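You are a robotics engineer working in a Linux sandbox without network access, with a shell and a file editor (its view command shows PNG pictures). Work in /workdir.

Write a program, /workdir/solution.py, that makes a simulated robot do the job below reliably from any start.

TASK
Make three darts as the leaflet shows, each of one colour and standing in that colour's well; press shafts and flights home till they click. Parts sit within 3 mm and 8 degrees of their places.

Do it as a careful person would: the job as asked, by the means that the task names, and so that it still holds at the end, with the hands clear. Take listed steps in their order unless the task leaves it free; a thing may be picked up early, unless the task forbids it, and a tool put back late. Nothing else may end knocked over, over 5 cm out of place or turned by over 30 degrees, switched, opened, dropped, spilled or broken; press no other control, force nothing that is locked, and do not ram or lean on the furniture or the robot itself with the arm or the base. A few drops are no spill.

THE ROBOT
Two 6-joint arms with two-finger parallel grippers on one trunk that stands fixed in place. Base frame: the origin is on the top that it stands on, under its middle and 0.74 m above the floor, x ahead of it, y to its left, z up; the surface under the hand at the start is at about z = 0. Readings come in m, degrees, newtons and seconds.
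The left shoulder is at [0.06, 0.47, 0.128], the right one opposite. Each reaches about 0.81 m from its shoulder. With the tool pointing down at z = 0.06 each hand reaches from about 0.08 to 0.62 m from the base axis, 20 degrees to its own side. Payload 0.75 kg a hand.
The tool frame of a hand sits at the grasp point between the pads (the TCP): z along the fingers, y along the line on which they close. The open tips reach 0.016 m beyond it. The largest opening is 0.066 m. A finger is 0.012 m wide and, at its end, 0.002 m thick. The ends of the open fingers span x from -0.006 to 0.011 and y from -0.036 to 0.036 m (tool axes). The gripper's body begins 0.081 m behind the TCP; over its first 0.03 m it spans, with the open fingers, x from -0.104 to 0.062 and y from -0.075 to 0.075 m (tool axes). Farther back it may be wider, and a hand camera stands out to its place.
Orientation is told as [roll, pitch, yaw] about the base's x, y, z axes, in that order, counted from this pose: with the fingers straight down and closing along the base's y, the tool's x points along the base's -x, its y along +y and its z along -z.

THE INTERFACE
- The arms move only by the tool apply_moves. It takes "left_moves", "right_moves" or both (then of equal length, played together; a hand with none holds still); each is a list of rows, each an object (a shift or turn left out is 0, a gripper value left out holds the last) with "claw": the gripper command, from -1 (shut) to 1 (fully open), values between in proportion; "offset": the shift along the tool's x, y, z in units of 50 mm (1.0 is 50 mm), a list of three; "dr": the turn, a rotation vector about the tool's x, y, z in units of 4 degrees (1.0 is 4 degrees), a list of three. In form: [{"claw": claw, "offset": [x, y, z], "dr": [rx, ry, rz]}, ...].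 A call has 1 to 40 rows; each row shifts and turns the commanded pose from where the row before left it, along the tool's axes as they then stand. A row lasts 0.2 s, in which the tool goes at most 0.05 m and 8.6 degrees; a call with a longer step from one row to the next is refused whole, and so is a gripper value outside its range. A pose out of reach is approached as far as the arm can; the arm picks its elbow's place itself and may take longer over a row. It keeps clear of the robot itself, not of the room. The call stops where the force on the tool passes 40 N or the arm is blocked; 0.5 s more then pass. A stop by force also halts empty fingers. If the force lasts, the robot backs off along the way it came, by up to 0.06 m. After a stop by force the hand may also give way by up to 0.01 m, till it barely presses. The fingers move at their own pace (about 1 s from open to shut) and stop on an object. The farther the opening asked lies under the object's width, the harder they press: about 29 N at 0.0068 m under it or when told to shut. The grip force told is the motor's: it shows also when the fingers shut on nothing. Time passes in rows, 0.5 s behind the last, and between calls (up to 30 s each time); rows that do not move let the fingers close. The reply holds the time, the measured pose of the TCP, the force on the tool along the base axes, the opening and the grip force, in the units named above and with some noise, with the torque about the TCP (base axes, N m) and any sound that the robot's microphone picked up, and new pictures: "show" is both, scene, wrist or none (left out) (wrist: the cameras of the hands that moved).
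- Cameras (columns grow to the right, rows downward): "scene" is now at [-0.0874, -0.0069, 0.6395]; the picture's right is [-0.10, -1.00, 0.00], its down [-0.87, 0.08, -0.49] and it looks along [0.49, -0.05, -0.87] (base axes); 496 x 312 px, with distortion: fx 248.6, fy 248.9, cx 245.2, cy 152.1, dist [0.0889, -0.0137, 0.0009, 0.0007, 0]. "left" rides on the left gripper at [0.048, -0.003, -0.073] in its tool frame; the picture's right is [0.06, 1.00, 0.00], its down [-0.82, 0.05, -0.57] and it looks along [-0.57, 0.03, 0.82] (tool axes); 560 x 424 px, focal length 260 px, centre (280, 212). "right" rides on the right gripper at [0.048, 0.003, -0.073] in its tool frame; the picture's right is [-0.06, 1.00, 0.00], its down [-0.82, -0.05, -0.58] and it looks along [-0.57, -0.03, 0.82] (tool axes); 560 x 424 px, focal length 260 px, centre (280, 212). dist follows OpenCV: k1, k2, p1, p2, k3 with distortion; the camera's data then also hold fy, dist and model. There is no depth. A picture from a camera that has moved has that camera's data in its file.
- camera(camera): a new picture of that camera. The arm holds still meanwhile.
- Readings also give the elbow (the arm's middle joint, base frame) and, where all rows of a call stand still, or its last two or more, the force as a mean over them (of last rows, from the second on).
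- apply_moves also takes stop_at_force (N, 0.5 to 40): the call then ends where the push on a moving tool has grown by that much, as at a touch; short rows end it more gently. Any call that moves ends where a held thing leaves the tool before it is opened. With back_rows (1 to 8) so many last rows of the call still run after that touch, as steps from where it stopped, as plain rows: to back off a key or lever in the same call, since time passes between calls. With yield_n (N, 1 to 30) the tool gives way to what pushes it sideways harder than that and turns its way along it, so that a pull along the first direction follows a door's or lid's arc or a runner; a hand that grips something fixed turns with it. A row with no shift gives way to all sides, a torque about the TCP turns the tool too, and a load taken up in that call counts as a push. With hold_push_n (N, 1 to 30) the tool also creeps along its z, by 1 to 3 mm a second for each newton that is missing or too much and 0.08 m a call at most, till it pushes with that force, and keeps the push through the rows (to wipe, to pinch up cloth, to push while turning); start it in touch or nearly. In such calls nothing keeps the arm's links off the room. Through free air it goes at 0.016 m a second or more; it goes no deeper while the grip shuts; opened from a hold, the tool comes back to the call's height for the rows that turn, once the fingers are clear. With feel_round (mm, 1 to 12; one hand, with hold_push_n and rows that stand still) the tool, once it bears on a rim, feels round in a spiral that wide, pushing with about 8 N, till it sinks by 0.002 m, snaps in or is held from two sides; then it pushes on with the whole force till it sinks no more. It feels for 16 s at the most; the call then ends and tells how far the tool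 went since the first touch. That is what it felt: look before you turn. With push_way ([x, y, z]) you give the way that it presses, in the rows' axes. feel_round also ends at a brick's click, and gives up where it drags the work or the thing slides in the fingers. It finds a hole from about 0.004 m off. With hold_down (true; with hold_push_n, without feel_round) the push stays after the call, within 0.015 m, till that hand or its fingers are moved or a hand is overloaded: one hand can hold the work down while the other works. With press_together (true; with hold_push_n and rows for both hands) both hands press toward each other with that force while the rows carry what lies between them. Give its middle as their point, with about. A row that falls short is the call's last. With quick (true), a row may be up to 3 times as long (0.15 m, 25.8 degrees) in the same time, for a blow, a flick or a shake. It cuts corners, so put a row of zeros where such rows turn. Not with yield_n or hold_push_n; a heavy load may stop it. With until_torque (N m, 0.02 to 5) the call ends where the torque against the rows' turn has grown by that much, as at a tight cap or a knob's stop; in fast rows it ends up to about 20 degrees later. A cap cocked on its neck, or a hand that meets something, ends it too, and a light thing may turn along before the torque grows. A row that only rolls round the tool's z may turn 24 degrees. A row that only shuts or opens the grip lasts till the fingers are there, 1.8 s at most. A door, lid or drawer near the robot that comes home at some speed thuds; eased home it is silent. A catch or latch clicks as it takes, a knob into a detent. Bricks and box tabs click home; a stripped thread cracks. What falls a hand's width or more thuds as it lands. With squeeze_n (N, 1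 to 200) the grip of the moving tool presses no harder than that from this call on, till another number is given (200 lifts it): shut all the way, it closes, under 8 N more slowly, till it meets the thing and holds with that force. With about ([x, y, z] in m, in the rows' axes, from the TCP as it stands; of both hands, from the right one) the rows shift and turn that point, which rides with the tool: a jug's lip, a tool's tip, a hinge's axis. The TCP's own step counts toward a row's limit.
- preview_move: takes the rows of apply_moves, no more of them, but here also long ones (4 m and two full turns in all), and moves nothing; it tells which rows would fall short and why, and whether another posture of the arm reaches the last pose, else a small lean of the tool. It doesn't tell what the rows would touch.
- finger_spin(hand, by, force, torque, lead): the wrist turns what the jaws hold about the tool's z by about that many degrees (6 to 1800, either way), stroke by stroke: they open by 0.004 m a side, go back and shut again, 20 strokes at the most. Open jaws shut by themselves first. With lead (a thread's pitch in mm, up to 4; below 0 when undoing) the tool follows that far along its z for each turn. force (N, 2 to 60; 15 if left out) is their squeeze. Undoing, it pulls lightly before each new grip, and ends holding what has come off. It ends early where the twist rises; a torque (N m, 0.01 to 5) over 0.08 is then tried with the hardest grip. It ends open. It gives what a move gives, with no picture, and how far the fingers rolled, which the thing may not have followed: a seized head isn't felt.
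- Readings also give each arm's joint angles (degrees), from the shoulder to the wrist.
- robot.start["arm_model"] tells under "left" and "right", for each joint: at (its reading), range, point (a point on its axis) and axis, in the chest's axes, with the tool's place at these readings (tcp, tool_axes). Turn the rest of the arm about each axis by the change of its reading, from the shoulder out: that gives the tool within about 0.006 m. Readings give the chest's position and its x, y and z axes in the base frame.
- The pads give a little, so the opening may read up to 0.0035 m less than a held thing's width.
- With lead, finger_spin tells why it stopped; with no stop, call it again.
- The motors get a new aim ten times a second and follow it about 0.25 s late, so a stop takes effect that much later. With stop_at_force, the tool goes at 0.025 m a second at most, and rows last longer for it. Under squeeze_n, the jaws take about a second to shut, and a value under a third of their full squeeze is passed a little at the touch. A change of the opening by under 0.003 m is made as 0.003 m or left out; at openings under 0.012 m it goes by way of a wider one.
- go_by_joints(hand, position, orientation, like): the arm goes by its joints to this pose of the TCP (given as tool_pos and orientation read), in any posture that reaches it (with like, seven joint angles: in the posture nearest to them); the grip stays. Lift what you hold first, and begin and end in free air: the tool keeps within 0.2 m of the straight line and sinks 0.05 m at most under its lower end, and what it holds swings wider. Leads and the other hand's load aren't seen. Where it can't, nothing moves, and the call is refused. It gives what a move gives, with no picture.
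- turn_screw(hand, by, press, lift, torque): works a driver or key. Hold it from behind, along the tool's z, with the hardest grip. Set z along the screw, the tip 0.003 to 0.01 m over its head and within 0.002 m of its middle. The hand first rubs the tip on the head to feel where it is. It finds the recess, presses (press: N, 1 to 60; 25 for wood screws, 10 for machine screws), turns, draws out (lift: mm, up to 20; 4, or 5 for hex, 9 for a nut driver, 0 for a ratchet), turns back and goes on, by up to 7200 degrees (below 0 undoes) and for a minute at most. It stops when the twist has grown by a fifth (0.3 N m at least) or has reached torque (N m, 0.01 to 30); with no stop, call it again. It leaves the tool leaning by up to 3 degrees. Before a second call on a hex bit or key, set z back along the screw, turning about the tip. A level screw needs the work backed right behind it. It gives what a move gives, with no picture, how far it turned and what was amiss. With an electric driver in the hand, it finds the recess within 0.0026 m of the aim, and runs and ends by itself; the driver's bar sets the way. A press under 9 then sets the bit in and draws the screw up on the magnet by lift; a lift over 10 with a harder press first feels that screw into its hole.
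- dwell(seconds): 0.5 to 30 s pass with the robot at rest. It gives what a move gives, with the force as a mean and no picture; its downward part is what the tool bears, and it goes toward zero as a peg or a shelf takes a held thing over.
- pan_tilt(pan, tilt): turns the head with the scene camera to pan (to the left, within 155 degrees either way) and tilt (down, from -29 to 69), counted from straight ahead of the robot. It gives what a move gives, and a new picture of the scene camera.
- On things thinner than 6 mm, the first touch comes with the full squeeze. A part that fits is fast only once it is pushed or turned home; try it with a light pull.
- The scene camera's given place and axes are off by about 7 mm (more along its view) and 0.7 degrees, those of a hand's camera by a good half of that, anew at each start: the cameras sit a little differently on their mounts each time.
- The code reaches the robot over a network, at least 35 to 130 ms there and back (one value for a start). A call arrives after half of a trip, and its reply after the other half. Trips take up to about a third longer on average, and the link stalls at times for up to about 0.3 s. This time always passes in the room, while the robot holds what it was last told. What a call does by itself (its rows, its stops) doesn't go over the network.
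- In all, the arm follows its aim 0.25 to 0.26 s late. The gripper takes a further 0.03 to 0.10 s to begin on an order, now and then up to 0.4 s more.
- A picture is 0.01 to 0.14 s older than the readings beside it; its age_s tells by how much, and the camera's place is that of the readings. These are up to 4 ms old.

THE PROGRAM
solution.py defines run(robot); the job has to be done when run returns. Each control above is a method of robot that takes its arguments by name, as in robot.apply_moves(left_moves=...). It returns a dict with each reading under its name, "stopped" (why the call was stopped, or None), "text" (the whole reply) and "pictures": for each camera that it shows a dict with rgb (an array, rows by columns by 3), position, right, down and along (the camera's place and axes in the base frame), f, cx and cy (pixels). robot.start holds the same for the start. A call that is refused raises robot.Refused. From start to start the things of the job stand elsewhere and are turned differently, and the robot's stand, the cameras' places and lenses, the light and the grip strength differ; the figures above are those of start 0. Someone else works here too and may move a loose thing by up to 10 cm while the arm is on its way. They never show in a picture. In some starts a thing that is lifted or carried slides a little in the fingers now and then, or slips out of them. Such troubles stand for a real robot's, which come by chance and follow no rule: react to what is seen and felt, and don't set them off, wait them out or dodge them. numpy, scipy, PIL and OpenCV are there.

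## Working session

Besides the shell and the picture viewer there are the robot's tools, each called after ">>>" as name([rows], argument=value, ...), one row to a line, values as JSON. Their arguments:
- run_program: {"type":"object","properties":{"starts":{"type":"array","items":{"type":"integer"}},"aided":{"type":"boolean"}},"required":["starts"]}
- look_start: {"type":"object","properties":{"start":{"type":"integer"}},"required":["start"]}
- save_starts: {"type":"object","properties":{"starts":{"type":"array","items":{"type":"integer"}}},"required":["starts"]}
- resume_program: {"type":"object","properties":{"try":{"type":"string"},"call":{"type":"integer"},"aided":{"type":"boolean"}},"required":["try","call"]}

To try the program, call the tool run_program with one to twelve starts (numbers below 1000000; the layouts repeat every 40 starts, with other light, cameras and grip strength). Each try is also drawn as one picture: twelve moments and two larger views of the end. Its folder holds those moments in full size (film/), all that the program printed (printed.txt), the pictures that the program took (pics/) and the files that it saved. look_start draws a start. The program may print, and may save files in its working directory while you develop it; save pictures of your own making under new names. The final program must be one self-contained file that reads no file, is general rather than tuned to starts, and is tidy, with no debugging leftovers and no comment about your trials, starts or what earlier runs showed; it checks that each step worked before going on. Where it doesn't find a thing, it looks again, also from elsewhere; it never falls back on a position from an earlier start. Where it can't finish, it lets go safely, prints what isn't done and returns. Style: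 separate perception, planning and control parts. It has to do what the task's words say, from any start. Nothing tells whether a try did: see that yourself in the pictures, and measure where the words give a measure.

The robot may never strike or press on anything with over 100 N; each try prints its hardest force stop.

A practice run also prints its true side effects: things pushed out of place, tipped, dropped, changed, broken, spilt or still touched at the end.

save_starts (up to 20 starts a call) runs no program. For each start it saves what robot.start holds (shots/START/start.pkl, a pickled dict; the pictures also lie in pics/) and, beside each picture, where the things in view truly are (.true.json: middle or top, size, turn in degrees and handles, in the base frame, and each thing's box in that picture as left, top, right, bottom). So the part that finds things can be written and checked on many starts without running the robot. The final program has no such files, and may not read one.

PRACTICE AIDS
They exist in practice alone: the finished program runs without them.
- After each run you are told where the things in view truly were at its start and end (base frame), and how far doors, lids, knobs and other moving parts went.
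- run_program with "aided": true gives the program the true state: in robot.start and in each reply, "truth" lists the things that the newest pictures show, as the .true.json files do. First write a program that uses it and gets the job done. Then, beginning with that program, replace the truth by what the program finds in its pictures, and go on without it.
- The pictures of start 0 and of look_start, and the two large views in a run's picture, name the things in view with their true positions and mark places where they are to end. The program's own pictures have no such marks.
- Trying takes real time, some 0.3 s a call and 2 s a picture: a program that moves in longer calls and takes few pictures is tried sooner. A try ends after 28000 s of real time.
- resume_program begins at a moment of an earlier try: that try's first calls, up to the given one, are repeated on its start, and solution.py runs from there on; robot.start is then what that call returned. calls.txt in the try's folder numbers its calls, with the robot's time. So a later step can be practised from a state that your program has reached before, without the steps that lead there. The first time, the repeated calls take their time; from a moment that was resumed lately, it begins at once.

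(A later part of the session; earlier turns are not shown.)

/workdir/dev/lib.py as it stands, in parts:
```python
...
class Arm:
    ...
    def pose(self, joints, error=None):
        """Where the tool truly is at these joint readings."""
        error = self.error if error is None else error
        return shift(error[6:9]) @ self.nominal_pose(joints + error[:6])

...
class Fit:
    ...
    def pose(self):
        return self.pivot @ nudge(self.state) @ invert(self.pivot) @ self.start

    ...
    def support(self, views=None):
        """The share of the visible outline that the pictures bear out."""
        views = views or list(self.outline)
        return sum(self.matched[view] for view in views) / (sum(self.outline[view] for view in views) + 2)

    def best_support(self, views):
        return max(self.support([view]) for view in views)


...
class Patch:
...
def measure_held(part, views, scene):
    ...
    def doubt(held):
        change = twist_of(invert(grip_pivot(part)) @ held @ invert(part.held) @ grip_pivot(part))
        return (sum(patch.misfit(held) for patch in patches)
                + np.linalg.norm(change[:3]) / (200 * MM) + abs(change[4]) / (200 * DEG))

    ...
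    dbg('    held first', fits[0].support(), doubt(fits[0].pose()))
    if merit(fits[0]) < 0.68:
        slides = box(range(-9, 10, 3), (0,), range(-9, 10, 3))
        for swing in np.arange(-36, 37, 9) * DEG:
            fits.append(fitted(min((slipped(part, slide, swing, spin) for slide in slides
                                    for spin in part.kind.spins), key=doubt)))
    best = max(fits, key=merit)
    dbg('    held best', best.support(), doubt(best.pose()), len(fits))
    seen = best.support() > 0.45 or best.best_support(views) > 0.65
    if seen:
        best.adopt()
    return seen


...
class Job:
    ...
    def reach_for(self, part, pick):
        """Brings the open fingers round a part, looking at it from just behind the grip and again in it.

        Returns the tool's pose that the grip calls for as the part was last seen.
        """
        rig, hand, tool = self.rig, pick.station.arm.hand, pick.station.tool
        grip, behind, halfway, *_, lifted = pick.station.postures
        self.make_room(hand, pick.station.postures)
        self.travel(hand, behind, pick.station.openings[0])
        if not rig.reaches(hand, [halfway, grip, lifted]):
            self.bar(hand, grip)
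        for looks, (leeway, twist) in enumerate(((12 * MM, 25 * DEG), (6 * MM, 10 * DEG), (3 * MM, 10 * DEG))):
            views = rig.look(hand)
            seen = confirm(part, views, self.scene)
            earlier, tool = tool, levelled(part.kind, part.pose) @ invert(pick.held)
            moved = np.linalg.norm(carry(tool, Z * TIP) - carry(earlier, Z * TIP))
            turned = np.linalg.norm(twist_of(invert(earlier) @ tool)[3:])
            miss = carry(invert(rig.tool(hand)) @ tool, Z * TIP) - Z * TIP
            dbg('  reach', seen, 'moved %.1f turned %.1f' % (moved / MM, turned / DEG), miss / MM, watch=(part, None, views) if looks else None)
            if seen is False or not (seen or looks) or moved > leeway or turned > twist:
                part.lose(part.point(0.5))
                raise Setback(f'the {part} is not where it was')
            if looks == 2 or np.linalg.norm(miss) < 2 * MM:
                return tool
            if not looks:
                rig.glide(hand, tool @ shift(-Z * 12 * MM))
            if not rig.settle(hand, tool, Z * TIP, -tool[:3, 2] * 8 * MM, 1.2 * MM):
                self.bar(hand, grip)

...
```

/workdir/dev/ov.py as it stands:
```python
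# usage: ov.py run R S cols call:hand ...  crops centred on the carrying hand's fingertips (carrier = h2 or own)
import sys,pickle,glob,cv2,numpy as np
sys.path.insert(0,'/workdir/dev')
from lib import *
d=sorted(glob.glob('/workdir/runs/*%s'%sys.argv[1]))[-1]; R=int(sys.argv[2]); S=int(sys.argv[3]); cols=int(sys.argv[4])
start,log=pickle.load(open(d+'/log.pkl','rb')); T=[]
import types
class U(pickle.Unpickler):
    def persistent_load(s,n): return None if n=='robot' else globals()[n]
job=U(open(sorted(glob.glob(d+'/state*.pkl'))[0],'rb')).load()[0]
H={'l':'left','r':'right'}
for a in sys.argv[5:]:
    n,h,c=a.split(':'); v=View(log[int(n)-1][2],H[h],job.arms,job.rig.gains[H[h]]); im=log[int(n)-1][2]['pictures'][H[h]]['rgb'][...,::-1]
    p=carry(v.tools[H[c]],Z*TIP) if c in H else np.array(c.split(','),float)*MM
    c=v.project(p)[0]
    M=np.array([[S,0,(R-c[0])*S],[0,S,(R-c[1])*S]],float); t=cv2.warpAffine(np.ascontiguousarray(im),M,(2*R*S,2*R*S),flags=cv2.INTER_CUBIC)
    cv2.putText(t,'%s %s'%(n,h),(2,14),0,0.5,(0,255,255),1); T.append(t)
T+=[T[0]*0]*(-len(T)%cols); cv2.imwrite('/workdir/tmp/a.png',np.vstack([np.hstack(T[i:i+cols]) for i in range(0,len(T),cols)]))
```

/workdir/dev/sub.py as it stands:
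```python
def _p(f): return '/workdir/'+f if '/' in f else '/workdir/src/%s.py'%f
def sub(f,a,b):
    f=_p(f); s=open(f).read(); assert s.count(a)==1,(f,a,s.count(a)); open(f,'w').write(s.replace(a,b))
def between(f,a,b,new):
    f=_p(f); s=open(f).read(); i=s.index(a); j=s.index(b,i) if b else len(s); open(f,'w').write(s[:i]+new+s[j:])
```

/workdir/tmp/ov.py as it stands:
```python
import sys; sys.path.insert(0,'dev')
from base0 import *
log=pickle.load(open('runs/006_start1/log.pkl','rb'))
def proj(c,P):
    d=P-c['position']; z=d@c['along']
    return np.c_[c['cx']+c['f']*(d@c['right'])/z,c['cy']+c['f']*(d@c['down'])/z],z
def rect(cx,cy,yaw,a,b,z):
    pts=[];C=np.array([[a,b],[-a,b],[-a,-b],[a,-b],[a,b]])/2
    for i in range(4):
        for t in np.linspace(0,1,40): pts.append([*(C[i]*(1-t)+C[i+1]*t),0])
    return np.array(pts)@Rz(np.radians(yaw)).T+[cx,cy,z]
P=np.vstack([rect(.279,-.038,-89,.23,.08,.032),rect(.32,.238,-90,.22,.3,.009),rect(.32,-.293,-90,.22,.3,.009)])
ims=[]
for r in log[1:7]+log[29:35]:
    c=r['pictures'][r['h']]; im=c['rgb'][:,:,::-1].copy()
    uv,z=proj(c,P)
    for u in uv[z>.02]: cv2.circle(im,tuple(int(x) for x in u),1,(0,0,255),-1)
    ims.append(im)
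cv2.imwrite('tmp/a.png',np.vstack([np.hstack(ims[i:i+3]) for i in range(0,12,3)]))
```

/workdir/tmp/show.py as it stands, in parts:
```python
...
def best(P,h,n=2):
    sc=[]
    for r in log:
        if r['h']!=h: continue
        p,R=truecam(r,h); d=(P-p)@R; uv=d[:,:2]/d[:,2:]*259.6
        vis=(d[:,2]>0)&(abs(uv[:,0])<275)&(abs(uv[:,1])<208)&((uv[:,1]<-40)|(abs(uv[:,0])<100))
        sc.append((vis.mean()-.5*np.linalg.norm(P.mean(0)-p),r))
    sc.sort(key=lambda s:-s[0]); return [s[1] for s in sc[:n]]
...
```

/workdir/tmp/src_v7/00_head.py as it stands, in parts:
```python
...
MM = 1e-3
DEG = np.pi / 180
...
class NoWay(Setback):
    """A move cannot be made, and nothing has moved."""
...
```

```bash
cd /workdir && awk '$1+0>=318 && $1+0<=352' runs/037_start34/trace.txt | grep -vE "register|travel|settle" | cut -c1-170;  awk '$1+0>=522 && $1+0<=570' runs/037_start34/trace.txt | grep -vE "register|travel|settle" | cut -c1-170; dev/py dev/ov.py 037_start46 50 4 3 378:r:r 378:l:r 371:r:r
```

```text
 325 473.3     held first 0.66 0.21
 325 473.3     held best 0.66 0.21 10
 325 473.3    purchase 9.88
 325 473.3     support brass collar [6.8 4. ] [52, 6] [ 0.7 -0.  -1.3] [-0.  -0.1  0. ]
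 325 473.3     support blue shaft [9.4 9.5] [32, 57] [ 0.3 -0.6 -0.2] [-0.4 -0.1  0. ]
 325 473.3   line up [-1.8  1.9 29.6] lean 2.3 sd [0.1 0.4] | err [1.  1.4 2. ] t1 | err [ 0.9  0.3 -2.8] t0 REL [0.1 1.1 4.8]
 330 482.2     support brass collar [6.7 2.4] [52, 5, 52, 5] [ 0.4  0.  -0.8] [-0.4  0.4  0. ]
 330 482.2     support blue shaft [9.4 9.5] [31, 57, 31, 57] [ 0.6 -0.3  0.1] [-0.5 -0.   0. ]
 330 482.2   line up [-0.1 -1.1  4.3] lean 0.6 sd [0.1 0.4] | err [1.2 2.1 0.9] t3 | err [ 1.3 -0.3 -2.6] t1 REL [-0.1  2.4  3.5]
 330 482.2 saved 330
 330 482.2    in [-0.1 -1.1  4.3] [4.2, 9.3, 7.0] 28.20 None
 331 483.6    in [-0.8 -0.5  4.4] [4.1, 8.8, 12.1] 28.00 None
 331 483.6    in [-0.8 -0.5  4.4] [4.1, 8.8, 12.1] 28.00 None
 332 484.4    in [-1.  -1.1  4.4] [-4.7, -7.8, 3.4] 27.80 None
 333 485.3    in [ 0.2 -1.2  4.4] [-4.4, -6.8, 8.9] 28.00 None
 334 486.1    in [0.6 0.  3.9] [-2.4, -6.1, 10.0] 27.70 None
 335 486.9    in [0.7 0.3 3.8] [1.7, 3.1, 16.0] 27.90 None
 336 487.8    in [0.  0.1 3.7] [-2.7, -4.7, 9.7] 27.90 None
 337 488.6    in [-0.2  0.2  3.7] [1.1, 2.2, 13.1] 28.10 None
 337 488.6   JAM brass collar
 344 499.5     held first 0.83 0.09
 344 499.5     held best 0.83 0.09 1
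 344 499.5    purchase 10.38
 344 499.5     support brass collar [8.4 4.1] [51, 9] [-0.7 -0.   1.5] [0.1 0.5 0. ]
 344 499.5     support blue shaft [9.4 9.6] [34, 63] [-0.5  1.1  1.4] [0.3 0.1 0. ]
 344 499.5   line up [-0.6  2.  23.5] lean 2.7 sd [0.1 0.3] | err [ 1.1  1.9 -0.4] t1 | err [ 0.9  1.5 -1.2] t0 REL [0.3 0.4 0.8]
 350 509.9     support brass collar [8.5 2.3] [52, 9, 52, 8] [-1.1 -0.1  2. ] [0.3 0.8 0. ]
 350 509.9     support blue shaft [9.3 9.7] [34, 63, 35, 63] [-0.5  1.2  1.5] [0.3 0.1 0. ]
 350 509.9   line up [-0.5  0.3  4.4] lean 0.4 sd [0.1 0.2] | err [ 0.4  2.  -1.5] t3 | err [ 0.9  1.6 -1.1] t0 REL [-0.5  0.4 -0.4]
 350 509.9 saved 350
 350 509.9    in [-0.5  0.3  4.4] [3.9, 9.1, 2.6] 28.00 None
 351 511.4    in [-0.8  0.3 -3.3] [5.3, 9.8, 2.3] 28.10 None
 352 512.4    in [-0.8  0.4 -6.2] [5.3, 9.3, 2.9] 28.50 None
 526 782.7     held first 0.80 0.29
 526 782.7     held best 0.80 0.29 10
 526 782.7    purchase 13.94
 526 782.7     support blue flight [4.6 8.7] [24, 77] [ 0.1 -0.1 -0.1] [ 0.  0. -0.]
 526 782.7     support blue shaft [0.  9.6] [72] [1.6 1.2 0.3] [ 1.7  0.9 -0. ]
 526 782.7   line up [-8.7  3.7 24. ] lean 0.8 sd [0.2 3.7] | err [-0.  -2.5  1.2] t1 | err [ 3.4  1.  -0.8] t0 REL [-3.5 -3.6  2. ]
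 530 790.3     support blue flight [3.8 8.9] [25, 78, 19, 71] [ 0.1 -0.1 -0.1] [-0.3  0.1  0.2]
 530 790.3     support blue shaft [0.  9.6] [72, 73] [1.4 0.8 0.5] [ 1.4  0.6 -0. ]
 530 790.3   line up [ 0.7 -0.7  4.4] lean 0.2 sd [0.1 3.4] | err [-0.6 -3.1  0.7] t0 | err [ 3.   1.  -0.6] t0 REL [-3.5 -4.   1.4]
 533 797.0     support blue flight [3.7 6.7] [24, 77, 18, 70, 18, 73] [ 0.1 -0.  -0.3] [ 0.2 -0.1 -0.3]
 533 797.0     support blue shaft [0.  9.4] [72, 72, 71] [1.7 0.7 1.1] [ 0.3 -0.6  0. ]
 533 797.0   line up [ 3.2 -3.2  1.8] lean 0.3 sd [0.1 0.2] | err [-0.6 -2.2  0.8] t0 | err [ 1.9  2.  -0. ] t0 REL [-2.5 -4.2  0.8]
 539 807.3     support blue flight [4.2 7.6] [25, 77, 19, 70, 19, 73, 22, 68] [ 0.   0.  -0.5] [ 0.3 -0.2 -0.2]
 539 807.3     support blue shaft [0. 9.] [72, 72, 71, 73] [1.7 0.8 1. ] [ 0.3 -0.6  0. ]
 539 807.3   line up [0.1 0.2 4.8] lean 0.3 sd [0.1 0.1] | err [-0.7 -2.9  0.7] t0 | err [ 1.9  2.1 -0.1] t0 REL [-2.6 -4.9  0.8]
 539 807.3 saved 539
 539 807.3    in [0.1 0.2 4.8] [0.1, 0.4, 3.3] 28.30 None
 540 809.3    in [0.6 2.1 1.1] [0.0, 0.1, 6.0] 28.20 None
 541 810.3    in [1.2 3.7 1.1] [1.2, 1.5, 8.8] 28.10 None
 541 810.3    in [1.2 3.7 1.1] [1.2, 1.5, 8.8] 28.10 None
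 542 811.1    in [0.5 2.5 0.9] [-0.5, -0.3, 7.6] 27.80 None
 543 812.0    in [-0.1  0.3  0.6] [-0.7, -0.9, 6.2] 27.50 None
 544 812.9    in [ 0.8 -0.7  0.4] [-1.1, -1.2, 8.9] 28.20 None
 545 813.7    in [-0.8 -1.5  0.6] [-1.5, -2.4, 7.5] 27.30 None
 546 814.6    in [-0.3 -1.1  0.6] [-1.1, -3.0, 8.0] 28.30 None
 547 815.4    in [-0.3  0.1  0.7] [-1.2, -0.7, 10.0] 28.30 None
 547 815.4    in [-0.3  0.1  0.7] [-1.2, -0.7, 10.0] 28.30 None
 548 816.2    in [0.  0.8 0.7] [-2.5, -2.9, 9.7] 28.30 None
 549 817.1    in [-0.1  1.2  0.6] [-1.4, -0.1, 14.7] 28.20 None
 551 818.7     held first 0.70 0.24
 551 818.7     held best 0.70 0.24 10
 551 818.7     support blue flight [3.7 7.7] [21, 76] [ 0.2 -0.1  0.1] [-0.1  0.3 -0. ]
 551 818.7     support blue shaft [0.  9.5] [3, 69] [-0.8  0.2 -0. ] [ 0.4 -2.   0. ]
 551 818.7   entered? [5.  1.9 1.1] | err [-0.7 -2.   0.8] t1 | err [ 1.   0.9 -0.2] t1 REL [-1.6 -2.9  1. ]
 551 818.7    in [5.  1.9 1.1] [-2.4, -3.0, -2.2] 28.10 None
 551 818.7   JAM blue flight
 558 826.2     held first 0.70 0.38
 558 826.2     held best 0.70 0.38 10
 558 826.2    purchase 13.38
 558 826.2     support blue flight [4.  7.6] [23, 77] [-0.   0.  -0.2] [ 0.2  0.1 -0.2]
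 558 826.2     support blue shaft [0.  9.3] [73] [-0.3 -0.6  0.2] [-0.6  1.1 -0. ]
 558 826.2   line up [-0.2 -0.2 27.8] lean 0.7 sd [0.2 3.8] | err [-0.3 -2.1  0.8] t0 | err [-0.2  1.   0.1] t0 REL [-0.1 -3.   0.8]
 565 839.1     support blue flight [3.9 6.9] [23, 77, 23, 72] [ 0.2  0.  -0.2] [ 0.4  0.1 -0.4]
 565 839.1     support blue shaft [0.  8.8] [73, 73] [-0.4 -0.9  0.4] [-0.8  2.4 -0. ]
 565 839.1   line up [-2.2 -1.3  3.7] lean 0.3 sd [0.1 3.2] | err [-0.4 -2.   0.9] t0 | err [1.1 0.8 0.2] t0 REL [-1.5 -2.9  0.7]
 568 845.8     support blue flight [3.5 8. ] [22, 77, 22, 72, 22, 65] [ 0.1  0.1 -0.3] [-0.2  0.1 -1.8]
 568 845.8     support blue shaft [0.  9.5] [73, 73, 73] [-0.7 -1.   0.2] [-0.8  2.5  0. ]
 568 845.8   line up [-3.1 -1.2  2.3] lean 0.4 sd [0.1 0.1] | err [-1.2 -2.   0.4] t1 | err [0.8 0.8 0. ] t0 REL [-2.  -2.8  0.3]
```

View /workdir/tmp/a.png

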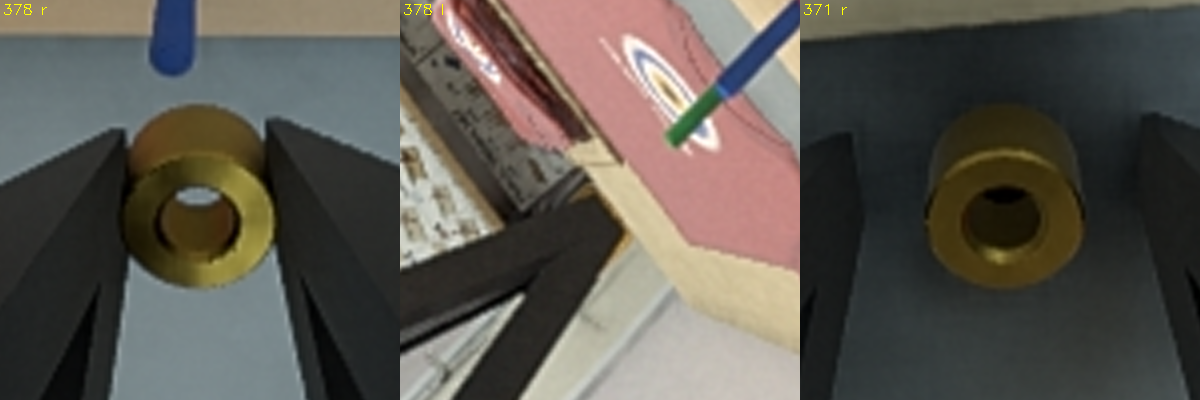

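```bash
cd /workdir && cat runs/03[47]*/trace.txt | grep " reach True" | awk '{m=$6;t=$8; if ($0 !~ /err/) {n++; if (m>3) a++; if (m>4) b++; if (t>6) c++}} END {print n,a,b,c}'; cat runs/03[347]*/trace.txt | grep "held best" | awk '{print $5,$6}' | sort -n | head -12 | tr '\n' ';'; cat > tmp/e.py <<'E'
from sub import *
sub('80_job','''            if looks == 2 or np.linalg.norm(miss) < 2 * MM:
                return tool
''','''            if not looks and (moved > 4 * MM or turned > 7 * DEG):
                raise NoWay(f'the {part} calls for another grip')
            if looks == 2 or np.linalg.norm(miss) < 2 * MM:
                return tool
''')
sub('50_parts',"    seen = best.support() > 0.45 or best.best_support(views) > 0.65\n","    seen = best.support() > min(0.45, 0.2 + doubt(best.pose())) or best.best_support(views) > 0.65\n")
E
dev/py tmp/e.py; cat src/00_head.py; cat src/45_calibration.py
```

```text
299 3 2 1
0.43 0.15;0.51 0.23;0.51 0.31;0.51 0.38;0.53 0.17;0.55 0.14;0.55 0.35;0.64 0.17;0.65 0.15;0.65 0.33;0.66 0.07;0.66 0.08;"""Assembles three darts in their stand with a two-armed robot.

The robot first photographs the table with both hand cameras. From these
pictures it finds the furniture and the parts, and works out how far its arms
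truly are from their readings. It then follows the leaflet: noses, shafts,
collars, flights. One hand carries a part while the other watches it from the
side, and every step is checked before the next begins.

Lengths are in metres, angles in radians, poses are 4 x 4 matrices in the base
frame. A part's frame sits at its lower end with z along its axis.
"""
import contextlib
import copy
import functools
import itertools
from collections import Counter, defaultdict
from dataclasses import dataclass, field, replace

import cv2
import numpy as np
from scipy.spatial import ConvexHull

MM = 1e-3
DEG = np.pi / 180
X, Y, Z = np.eye(3)
HANDS = ('left', 'right')
COLOURS = ('red', 'blue', 'green')


class Setback(Exception):
    """A step did not work and has to be looked at again."""


class NoWay(Setback):
    """A move cannot be made, and nothing has moved."""


class BadGrip(Setback):
    """A part is held in a way that is of no use."""


# =============================================================================
# Perception: the furniture, and the arms' calibration by it
# =============================================================================

def ring_pixels(view):
    """The middles of the stand's three painted rings in a picture, or None."""
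    spots = [[], [], []]
    for colour, found in zip(COLOURS, spots):
        for blob in view.blobs(colour, least=30, level=0.1):
            outline = cv2.convexHull(blob.astype(np.int32))
            filled = cv2.moments(outline)
            if filled['m00'] > 0.9 * len(blob):
                pixel = np.array([filled['m10'], filled['m01']]) / filled['m00']
                middle = view.at_height(pixel, STAND_TOP)
                radii = [np.linalg.norm(view.at_height(rim, STAND_TOP) - middle) for rim in outline[:, 0]]
                if min(radii) > 0.45 * max(radii):
                    found.append((pixel, middle, np.mean(radii) / RING_RADIUS))
    spacing = np.linalg.norm(WELL_PLACES['red'])
    for trio in itertools.product(*spots):
        pixels, (red, blue, green), sizes = map(np.array, zip(*trio))
        scale = np.linalg.norm(red - green) / (2 * spacing)
        if (0.6 < scale < 1.6 and np.abs(sizes / scale - 1).max() < 0.3
                and np.linalg.norm((red + green) / 2 - blue) < 0.15 * spacing * scale):
            return pixels
    return None


def stand_from_rings(view, pixels):
    red, blue, green = (view.at_height(pixel, STAND_TOP) for pixel in pixels)
    return flat_pose(*blue[:2], yaw_of(red - green) - 90 * DEG)


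def ring_middles(view, stand, pixels):
    """Sets the rings' middles against the model's, in the form of edges."""
    points = np.repeat(carry(stand, np.array(list(WELL_PLACES.values())) + Z * STAND_TOP), 2, axis=0)
    normals = np.tile(np.eye(2), (3, 1))
    offsets = ((np.repeat(pixels, 2, axis=0) - view.project(points)[0]) * normals).sum(1)
    return Edges(normals, view.motion_rows(points, normals), np.full(6, 9.0), offsets, np.ones(6, bool))


def stand_edges(view, stand, reach, scene=None):
    """Edges of the stand's top and of its rings."""
    things = scene.things() if scene else []
    found = [find_edges(view, STAND.at(stand), 'wood', reach, hiders=things, floor=8 * MM)]
    for colour, place in WELL_PLACES.items():
        for ring in (RING, RING_HOLE):
            found.append(find_edges(view, ring.at(stand @ shift(place)), colour, min(reach, 4),
                                    hollow=ring is RING_HOLE, hiders=things))
    return [edges for edges in found if edges]


def board_edges(view, board, reach, hiders):
    edges = find_edges(view, BOARD.at(board), 'wood', reach, hiders=hiders, floor=BOARD_TOP - 0.2 * MM)
    return [edges] if edges else []


def finger_edges(view, reach):
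    """Edges of the camera's own two fingertips."""
    found = []
    for side in FINGERS:
        finger = view.tools[view.hand] @ shift(Y * side * view.openings[view.hand] / 2)
        corners = carry(finger, FINGERTIP_RIM * (1, side, 1))
        points = np.linspace(corners[:-1], corners[1:], 10)[2:-3].reshape(-1, 3)
        along = np.tile(unit(np.diff(view.project(corners)[0], axis=0)), (5, 1))
        normals = side * along[:, ::-1] * (-1, 1)
        offsets, seen = edge_offsets(view, view.project(points)[0], normals, 'dark', reach)
        found.append(Edges(normals, view.motion_rows(points, normals), np.full(15, 0.3), offsets, seen))
    return found


def adjust(arms, furniture, sightings, tolerance):
    """One joint correction of the arms' errors and the furniture's poses.

    Each sighting is a view, the index of a piece of furniture (None for the
    camera's own fingers) and a list of edges.
    Returns the new poses and the share of the edges that they explain.
    """
    count = len(ARM_ERROR_SPREAD)
    views = list({id(view): view for view, _, _ in sightings}.values())
    first_view = 2 * count + 3 * len(furniture)
    spread = np.r_[ARM_ERROR_SPREAD, ARM_ERROR_SPREAD, [0.1] * 3 * len(furniture),
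                   [0.1 * MM, 0.1 * MM, 0.1 * MM, 0.03 * DEG, 0.03 * DEG, 0.03 * DEG] * len(views)]
    state = np.zeros(len(spread))
    state[:2 * count] = np.concatenate([arms[hand].error for hand in HANDS])
    rows, offsets, weights = [], [], []
    for view, index, found in sightings:
        arm, back = arms[view.hand], invert(view.pose)
        motion = np.zeros((6, len(spread)))
        for k, probe in enumerate(np.eye(count) * 1e-6):
            if index is not None or k >= count - 6:
                moved = arm.camera_pose(view.joints[view.hand], arm.error + probe)
                motion[:, HANDS.index(view.hand) * count + k] = -twist_of(moved @ back) / 1e-6
        if index is not None:
            motion[:, 2 * count + 3 * index + np.arange(3)] = twist_map(furniture[index])[:, (0, 1, 5)]
            motion[:, first_view + 6 * views.index(view) + np.arange(6)] = twist_map(view.pose)
        for edges in found:
            rows.append(edges.rows[edges.found] @ motion)
            offsets.append(edges.offsets[edges.found])
            weights.append(edges.weights[edges.found])
    rows, offsets, weights = np.vstack(rows), np.concatenate(offsets), np.concatenate(weights)
    step, _ = robust_step(rows, offsets, weights, state, spread, tolerance)
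    for i, hand in enumerate(HANDS):
        arms[hand].error += step[i * count:(i + 1) * count]
    moves = step[2 * count:first_view].reshape(-1, 3)
    explained = np.average(np.abs(offsets - rows @ step) < 2 * tolerance, weights=weights)
    return [pose @ flat_pose(*move) for pose, move in zip(furniture, moves)], explained


def find_boards(views, stand):
    """Finds a board on either side of the robot in a map of wood-coloured places."""
    cell = 4 * MM
    xs, ys = np.arange(-0.1, 0.75, cell), np.arange(-0.75, 0.75, cell)
    grid = np.stack([*np.meshgrid(xs, ys, indexing='ij'), np.full((len(xs), len(ys)), BOARD_TOP)], -1)
    votes, seen = np.zeros(grid.shape[:2]), np.zeros(grid.shape[:2])
    for view in views:
        pixels, depth = view.project(grid)
        rgb = view.sample(np.clip(pixels, -9, 999))
        clear = view.frames(pixels) & (depth > 0.05) & (rgb.max(2) > 70)
        votes += clear * (2 * likeness('wood', rgb) - 1)
        seen += clear
    wood = (votes / np.maximum(seen, 1)).astype(np.float32)
    wood[STAND.at(stand).distance(grid.reshape(-1, 3)).reshape(wood.shape) < 0.015] = 0
    around = np.stack(np.meshgrid(*[np.arange(-55, 56) * cell] * 2, indexing='ij'), -1)
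    best = {}
    for yaw in np.arange(-24, 25, 1.5) * DEG:
        beyond = (np.abs(around @ turn(Z * yaw)[:2, :2]) - BOARD_SIZE / 2).max(-1)
        kernel = np.where(np.abs(beyond) < 0.025, -np.sign(beyond), 0).astype(np.float32)
        match = cv2.filter2D(wood, -1, kernel, borderType=cv2.BORDER_CONSTANT)
        for side in (1, -1):
            scores = np.where(grid[..., 1] * side > 0.1, match, -np.inf)
            at = np.unravel_index(scores.argmax(), scores.shape)
            if side not in best or scores[at] > best[side][0]:
                best[side] = scores[at], flat_pose(*grid[at][:2], yaw)
    return [best[1][1], best[-1][1]]


def calibrate(arms, views):
    """Calibrates both arms by the stand and the boards; returns the scene, or None if they are not found."""
    def settle(furniture, sightings, tolerance):
        furniture, explained = adjust(arms, furniture, sightings, tolerance)
        for view in views:
            view.place(arms)
        return furniture, explained

    rings = [(view, pixels) for view in views if (pixels := ring_pixels(view)) is not None]
    if {view.hand for view, _ in rings} != set(HANDS):
        return None
    guesses = [stand_from_rings(view, pixels) for view, pixels in rings]
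    stand = min(guesses, key=lambda a: sum(np.linalg.norm(a - b) for b in guesses))
    rings = [ring for ring, guess in zip(rings, guesses) if np.linalg.norm((guess - stand)[:, 3]) < 0.16]
    for tolerance in (20, 6, 2):
        (stand,), _ = settle([stand], [(view, 0, [ring_middles(view, stand, pixels)])
                                       for view, pixels in rings], tolerance)
    for reach in (10, 5, 3):
        (stand,), _ = settle([stand], [(view, 0, stand_edges(view, stand, reach))
                                       for view, _ in rings], reach / 5)
    furniture = [stand] + find_boards(views, stand)
    for reach in (14, 8, 4, 3, 2):
        hiders = [STAND.at(furniture[0]), RACK.at(furniture[1])]
        sightings = [(view, 0, stand_edges(view, furniture[0], reach)) for view in views]
        sightings += [(view, i, board_edges(view, furniture[i], reach, hiders))
                      for view in views for i in (1, 2)]
        sightings += [(view, None, finger_edges(view, reach)) for view in views]
        furniture, explained = settle(furniture, sightings, reach / 5)
    dbg('  explained', explained)
    return Scene(furniture[0], furniture[1:]) if explained > 0.75 else None
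```

```bash
cd /workdir; df -h . | tail -1; ls runs | tail -5; wc -l src/*.py; cat dev/build.sh; cat dev/tail.py
```

```text
/dev/vda        252G   46G   36G  57% /
037_start38
037_start39
037_start44
037_start46
037_start68
    41 src/00_head.py
   157 src/10_geometry.py
   158 src/20_arm.py
   165 src/30_things.py
   224 src/40_pictures.py
   168 src/45_calibration.py
   449 src/50_parts.py
   112 src/60_routes.py
   411 src/65_grips.py
   195 src/70_rig.py
   580 src/80_job.py
  2660 total
#!/bin/bash
# builds dev/lib.py from the sources; with an argument also solution.py (optionally with an extra tail file)
cd /workdir; cat src/*.py > dev/lib.py
if [ "$1" = "sol" ]; then cat dev/lib.py $2 > solution.py; fi

# ---------------- development only ----------------
import pickle, time, traceback
np.set_printoptions(precision=1, suppress=True, linewidth=200)
_LOG = []; _TILES = []; _STATE = {}; _OUT = []
def dbg(*a, watch=None):
    r = _LOG[-1][2] if _LOG else {}
    _OUT.append('%4d %5.1f ' % (len(_LOG), _STATE.get('clock', 0)) + ' '.join('%.2f' % x if isinstance(x, float) else str(x) for x in a))
    if watch:
        part, target, views = watch
        if r.get('truth'):
            errs = []
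            for p in (part, target):
                if p is None or not (p.hand or p.pose is not None): continue
                c = carry(views[-1].tools[p.hand] @ p.held if p.hand else p.pose, Z * p.kind.length / 2)
                if p.kind is WELL:
                    T = [carry(flat_pose(*t['centre'][:2], (t['yaw'] + 90) * DEG), WELL_PLACES[p.colour] + Z * STAND_TOP) for t in r['truth'] if t['name'] == 'dart stand']; tilt = [0]
                else:
                    T = [np.array(t['centre']) for t in r['truth'] if p.kind.name in t['name'] and p.colour in t['name']]; tilt = [t.get('tilt') for t in r['truth'] if p.kind.name in t['name'] and p.colour in t['name']]
                if T: i = np.argmin([np.linalg.norm(c - t) for t in T]); errs.append((c - T[i]) / MM); _OUT[-1] += ' | err %s t%s' % (errs[-1], tilt[i])
            if len(errs) == 2: _OUT[-1] += ' REL %s' % (errs[0] - errs[1])
        for v in views:
            sol = [p.kind.solid.at(v.tools[p.hand] @ p.held if p.hand else p.pose) for p in (part, target) if p is not None and (p.hand or p.pose is not None)]
            c = v.project(target.point(1) if target is not None and target.pose is not None else sol[0].centre)[0]; R, S = 55, 2
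            c = np.clip(c, (R, R - 20), v.size - R)
            M = np.array([[S, 0, (R - c[0]) * S], [0, S, (R - c[1]) * S]])
            t = cv2.warpAffine(v.image[..., ::-1], M, (2 * R * S, 2 * R * S), flags=cv2.INTER_CUBIC)
            for so in sol:
                for q in v.project(visible_outline(v, so)[0])[0]:
                    x, y = (M @ np.r_[q, 1]).round().astype(int)
                    if 0 <= x < 2 * R * S and 0 <= y < 2 * R * S: t[y, x] = 255
            cv2.putText(t, '%d %s' % (len(_LOG), v.hand[0]), (2, 14), 0, 0.5, (0, 255, 255), 1); _TILES.append(t); _STATE.setdefault('tiles', []).append(len(_LOG))
class _Proxy:
    def __init__(self, robot): self._r = robot; self.start = robot.start; self.Refused = robot.Refused
    def __getattr__(self, name):
        f = getattr(self._r, name)
        def call(**k):
            r = f(**k); _LOG.append((name, k, r)); _STATE['clock'] = r.get('clock', _STATE.get('clock', 0)) or 0
            return r
        return call
class _P(pickle.Pickler):
    def persistent_id(self, o):
        if isinstance(o, type) and globals().get(o.__name__) is o: return o.__name__
        if isinstance(o, Kind): return o.name.upper()
        if isinstance(o, _Proxy): return 'robot'
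class _U(pickle.Unpickler):
    def persistent_load(self, n): return _STATE['robot'] if n == 'robot' else globals()[n]
def _save(*state):
    if 'robot' in _STATE: _P(open('state%d.pkl' % len(_LOG), 'wb')).dump(state); dbg('saved', len(_LOG))
def _load(tag, n):
    import glob
    return _U(open(glob.glob('/workdir/runs/*%s*/state%d.pkl' % (tag, n))[0], 'rb')).load()
_run = run
def run(robot):
    t = time.process_time()
    _STATE['robot'] = _Proxy(robot)
    try: _run(_STATE['robot'])
    except BaseException: _OUT.append(traceback.format_exc()); print(traceback.format_exc()[-600:])
    _OUT.append('cpu %.0f s, clock %.0f' % (time.process_time() - t, _STATE['clock']))
    open('trace.txt', 'w').write('\n'.join(_OUT) + '\n')
    open('tiles.txt', 'w').write(' '.join(map(str, _STATE.get('tiles', []))))
    pickle.dump((robot.start, _LOG), open('log.pkl', 'wb'))
    for k in range(0, len(_TILES), 48):
        T = _TILES[k:k + 48]; T += [T[0] * 0] * (-len(T) % 8)
        cv2.imwrite('tiles%d.png' % (k // 48), np.vstack([np.hstack(T[i:i + 8]) for i in range(0, len(T), 8)]))
```

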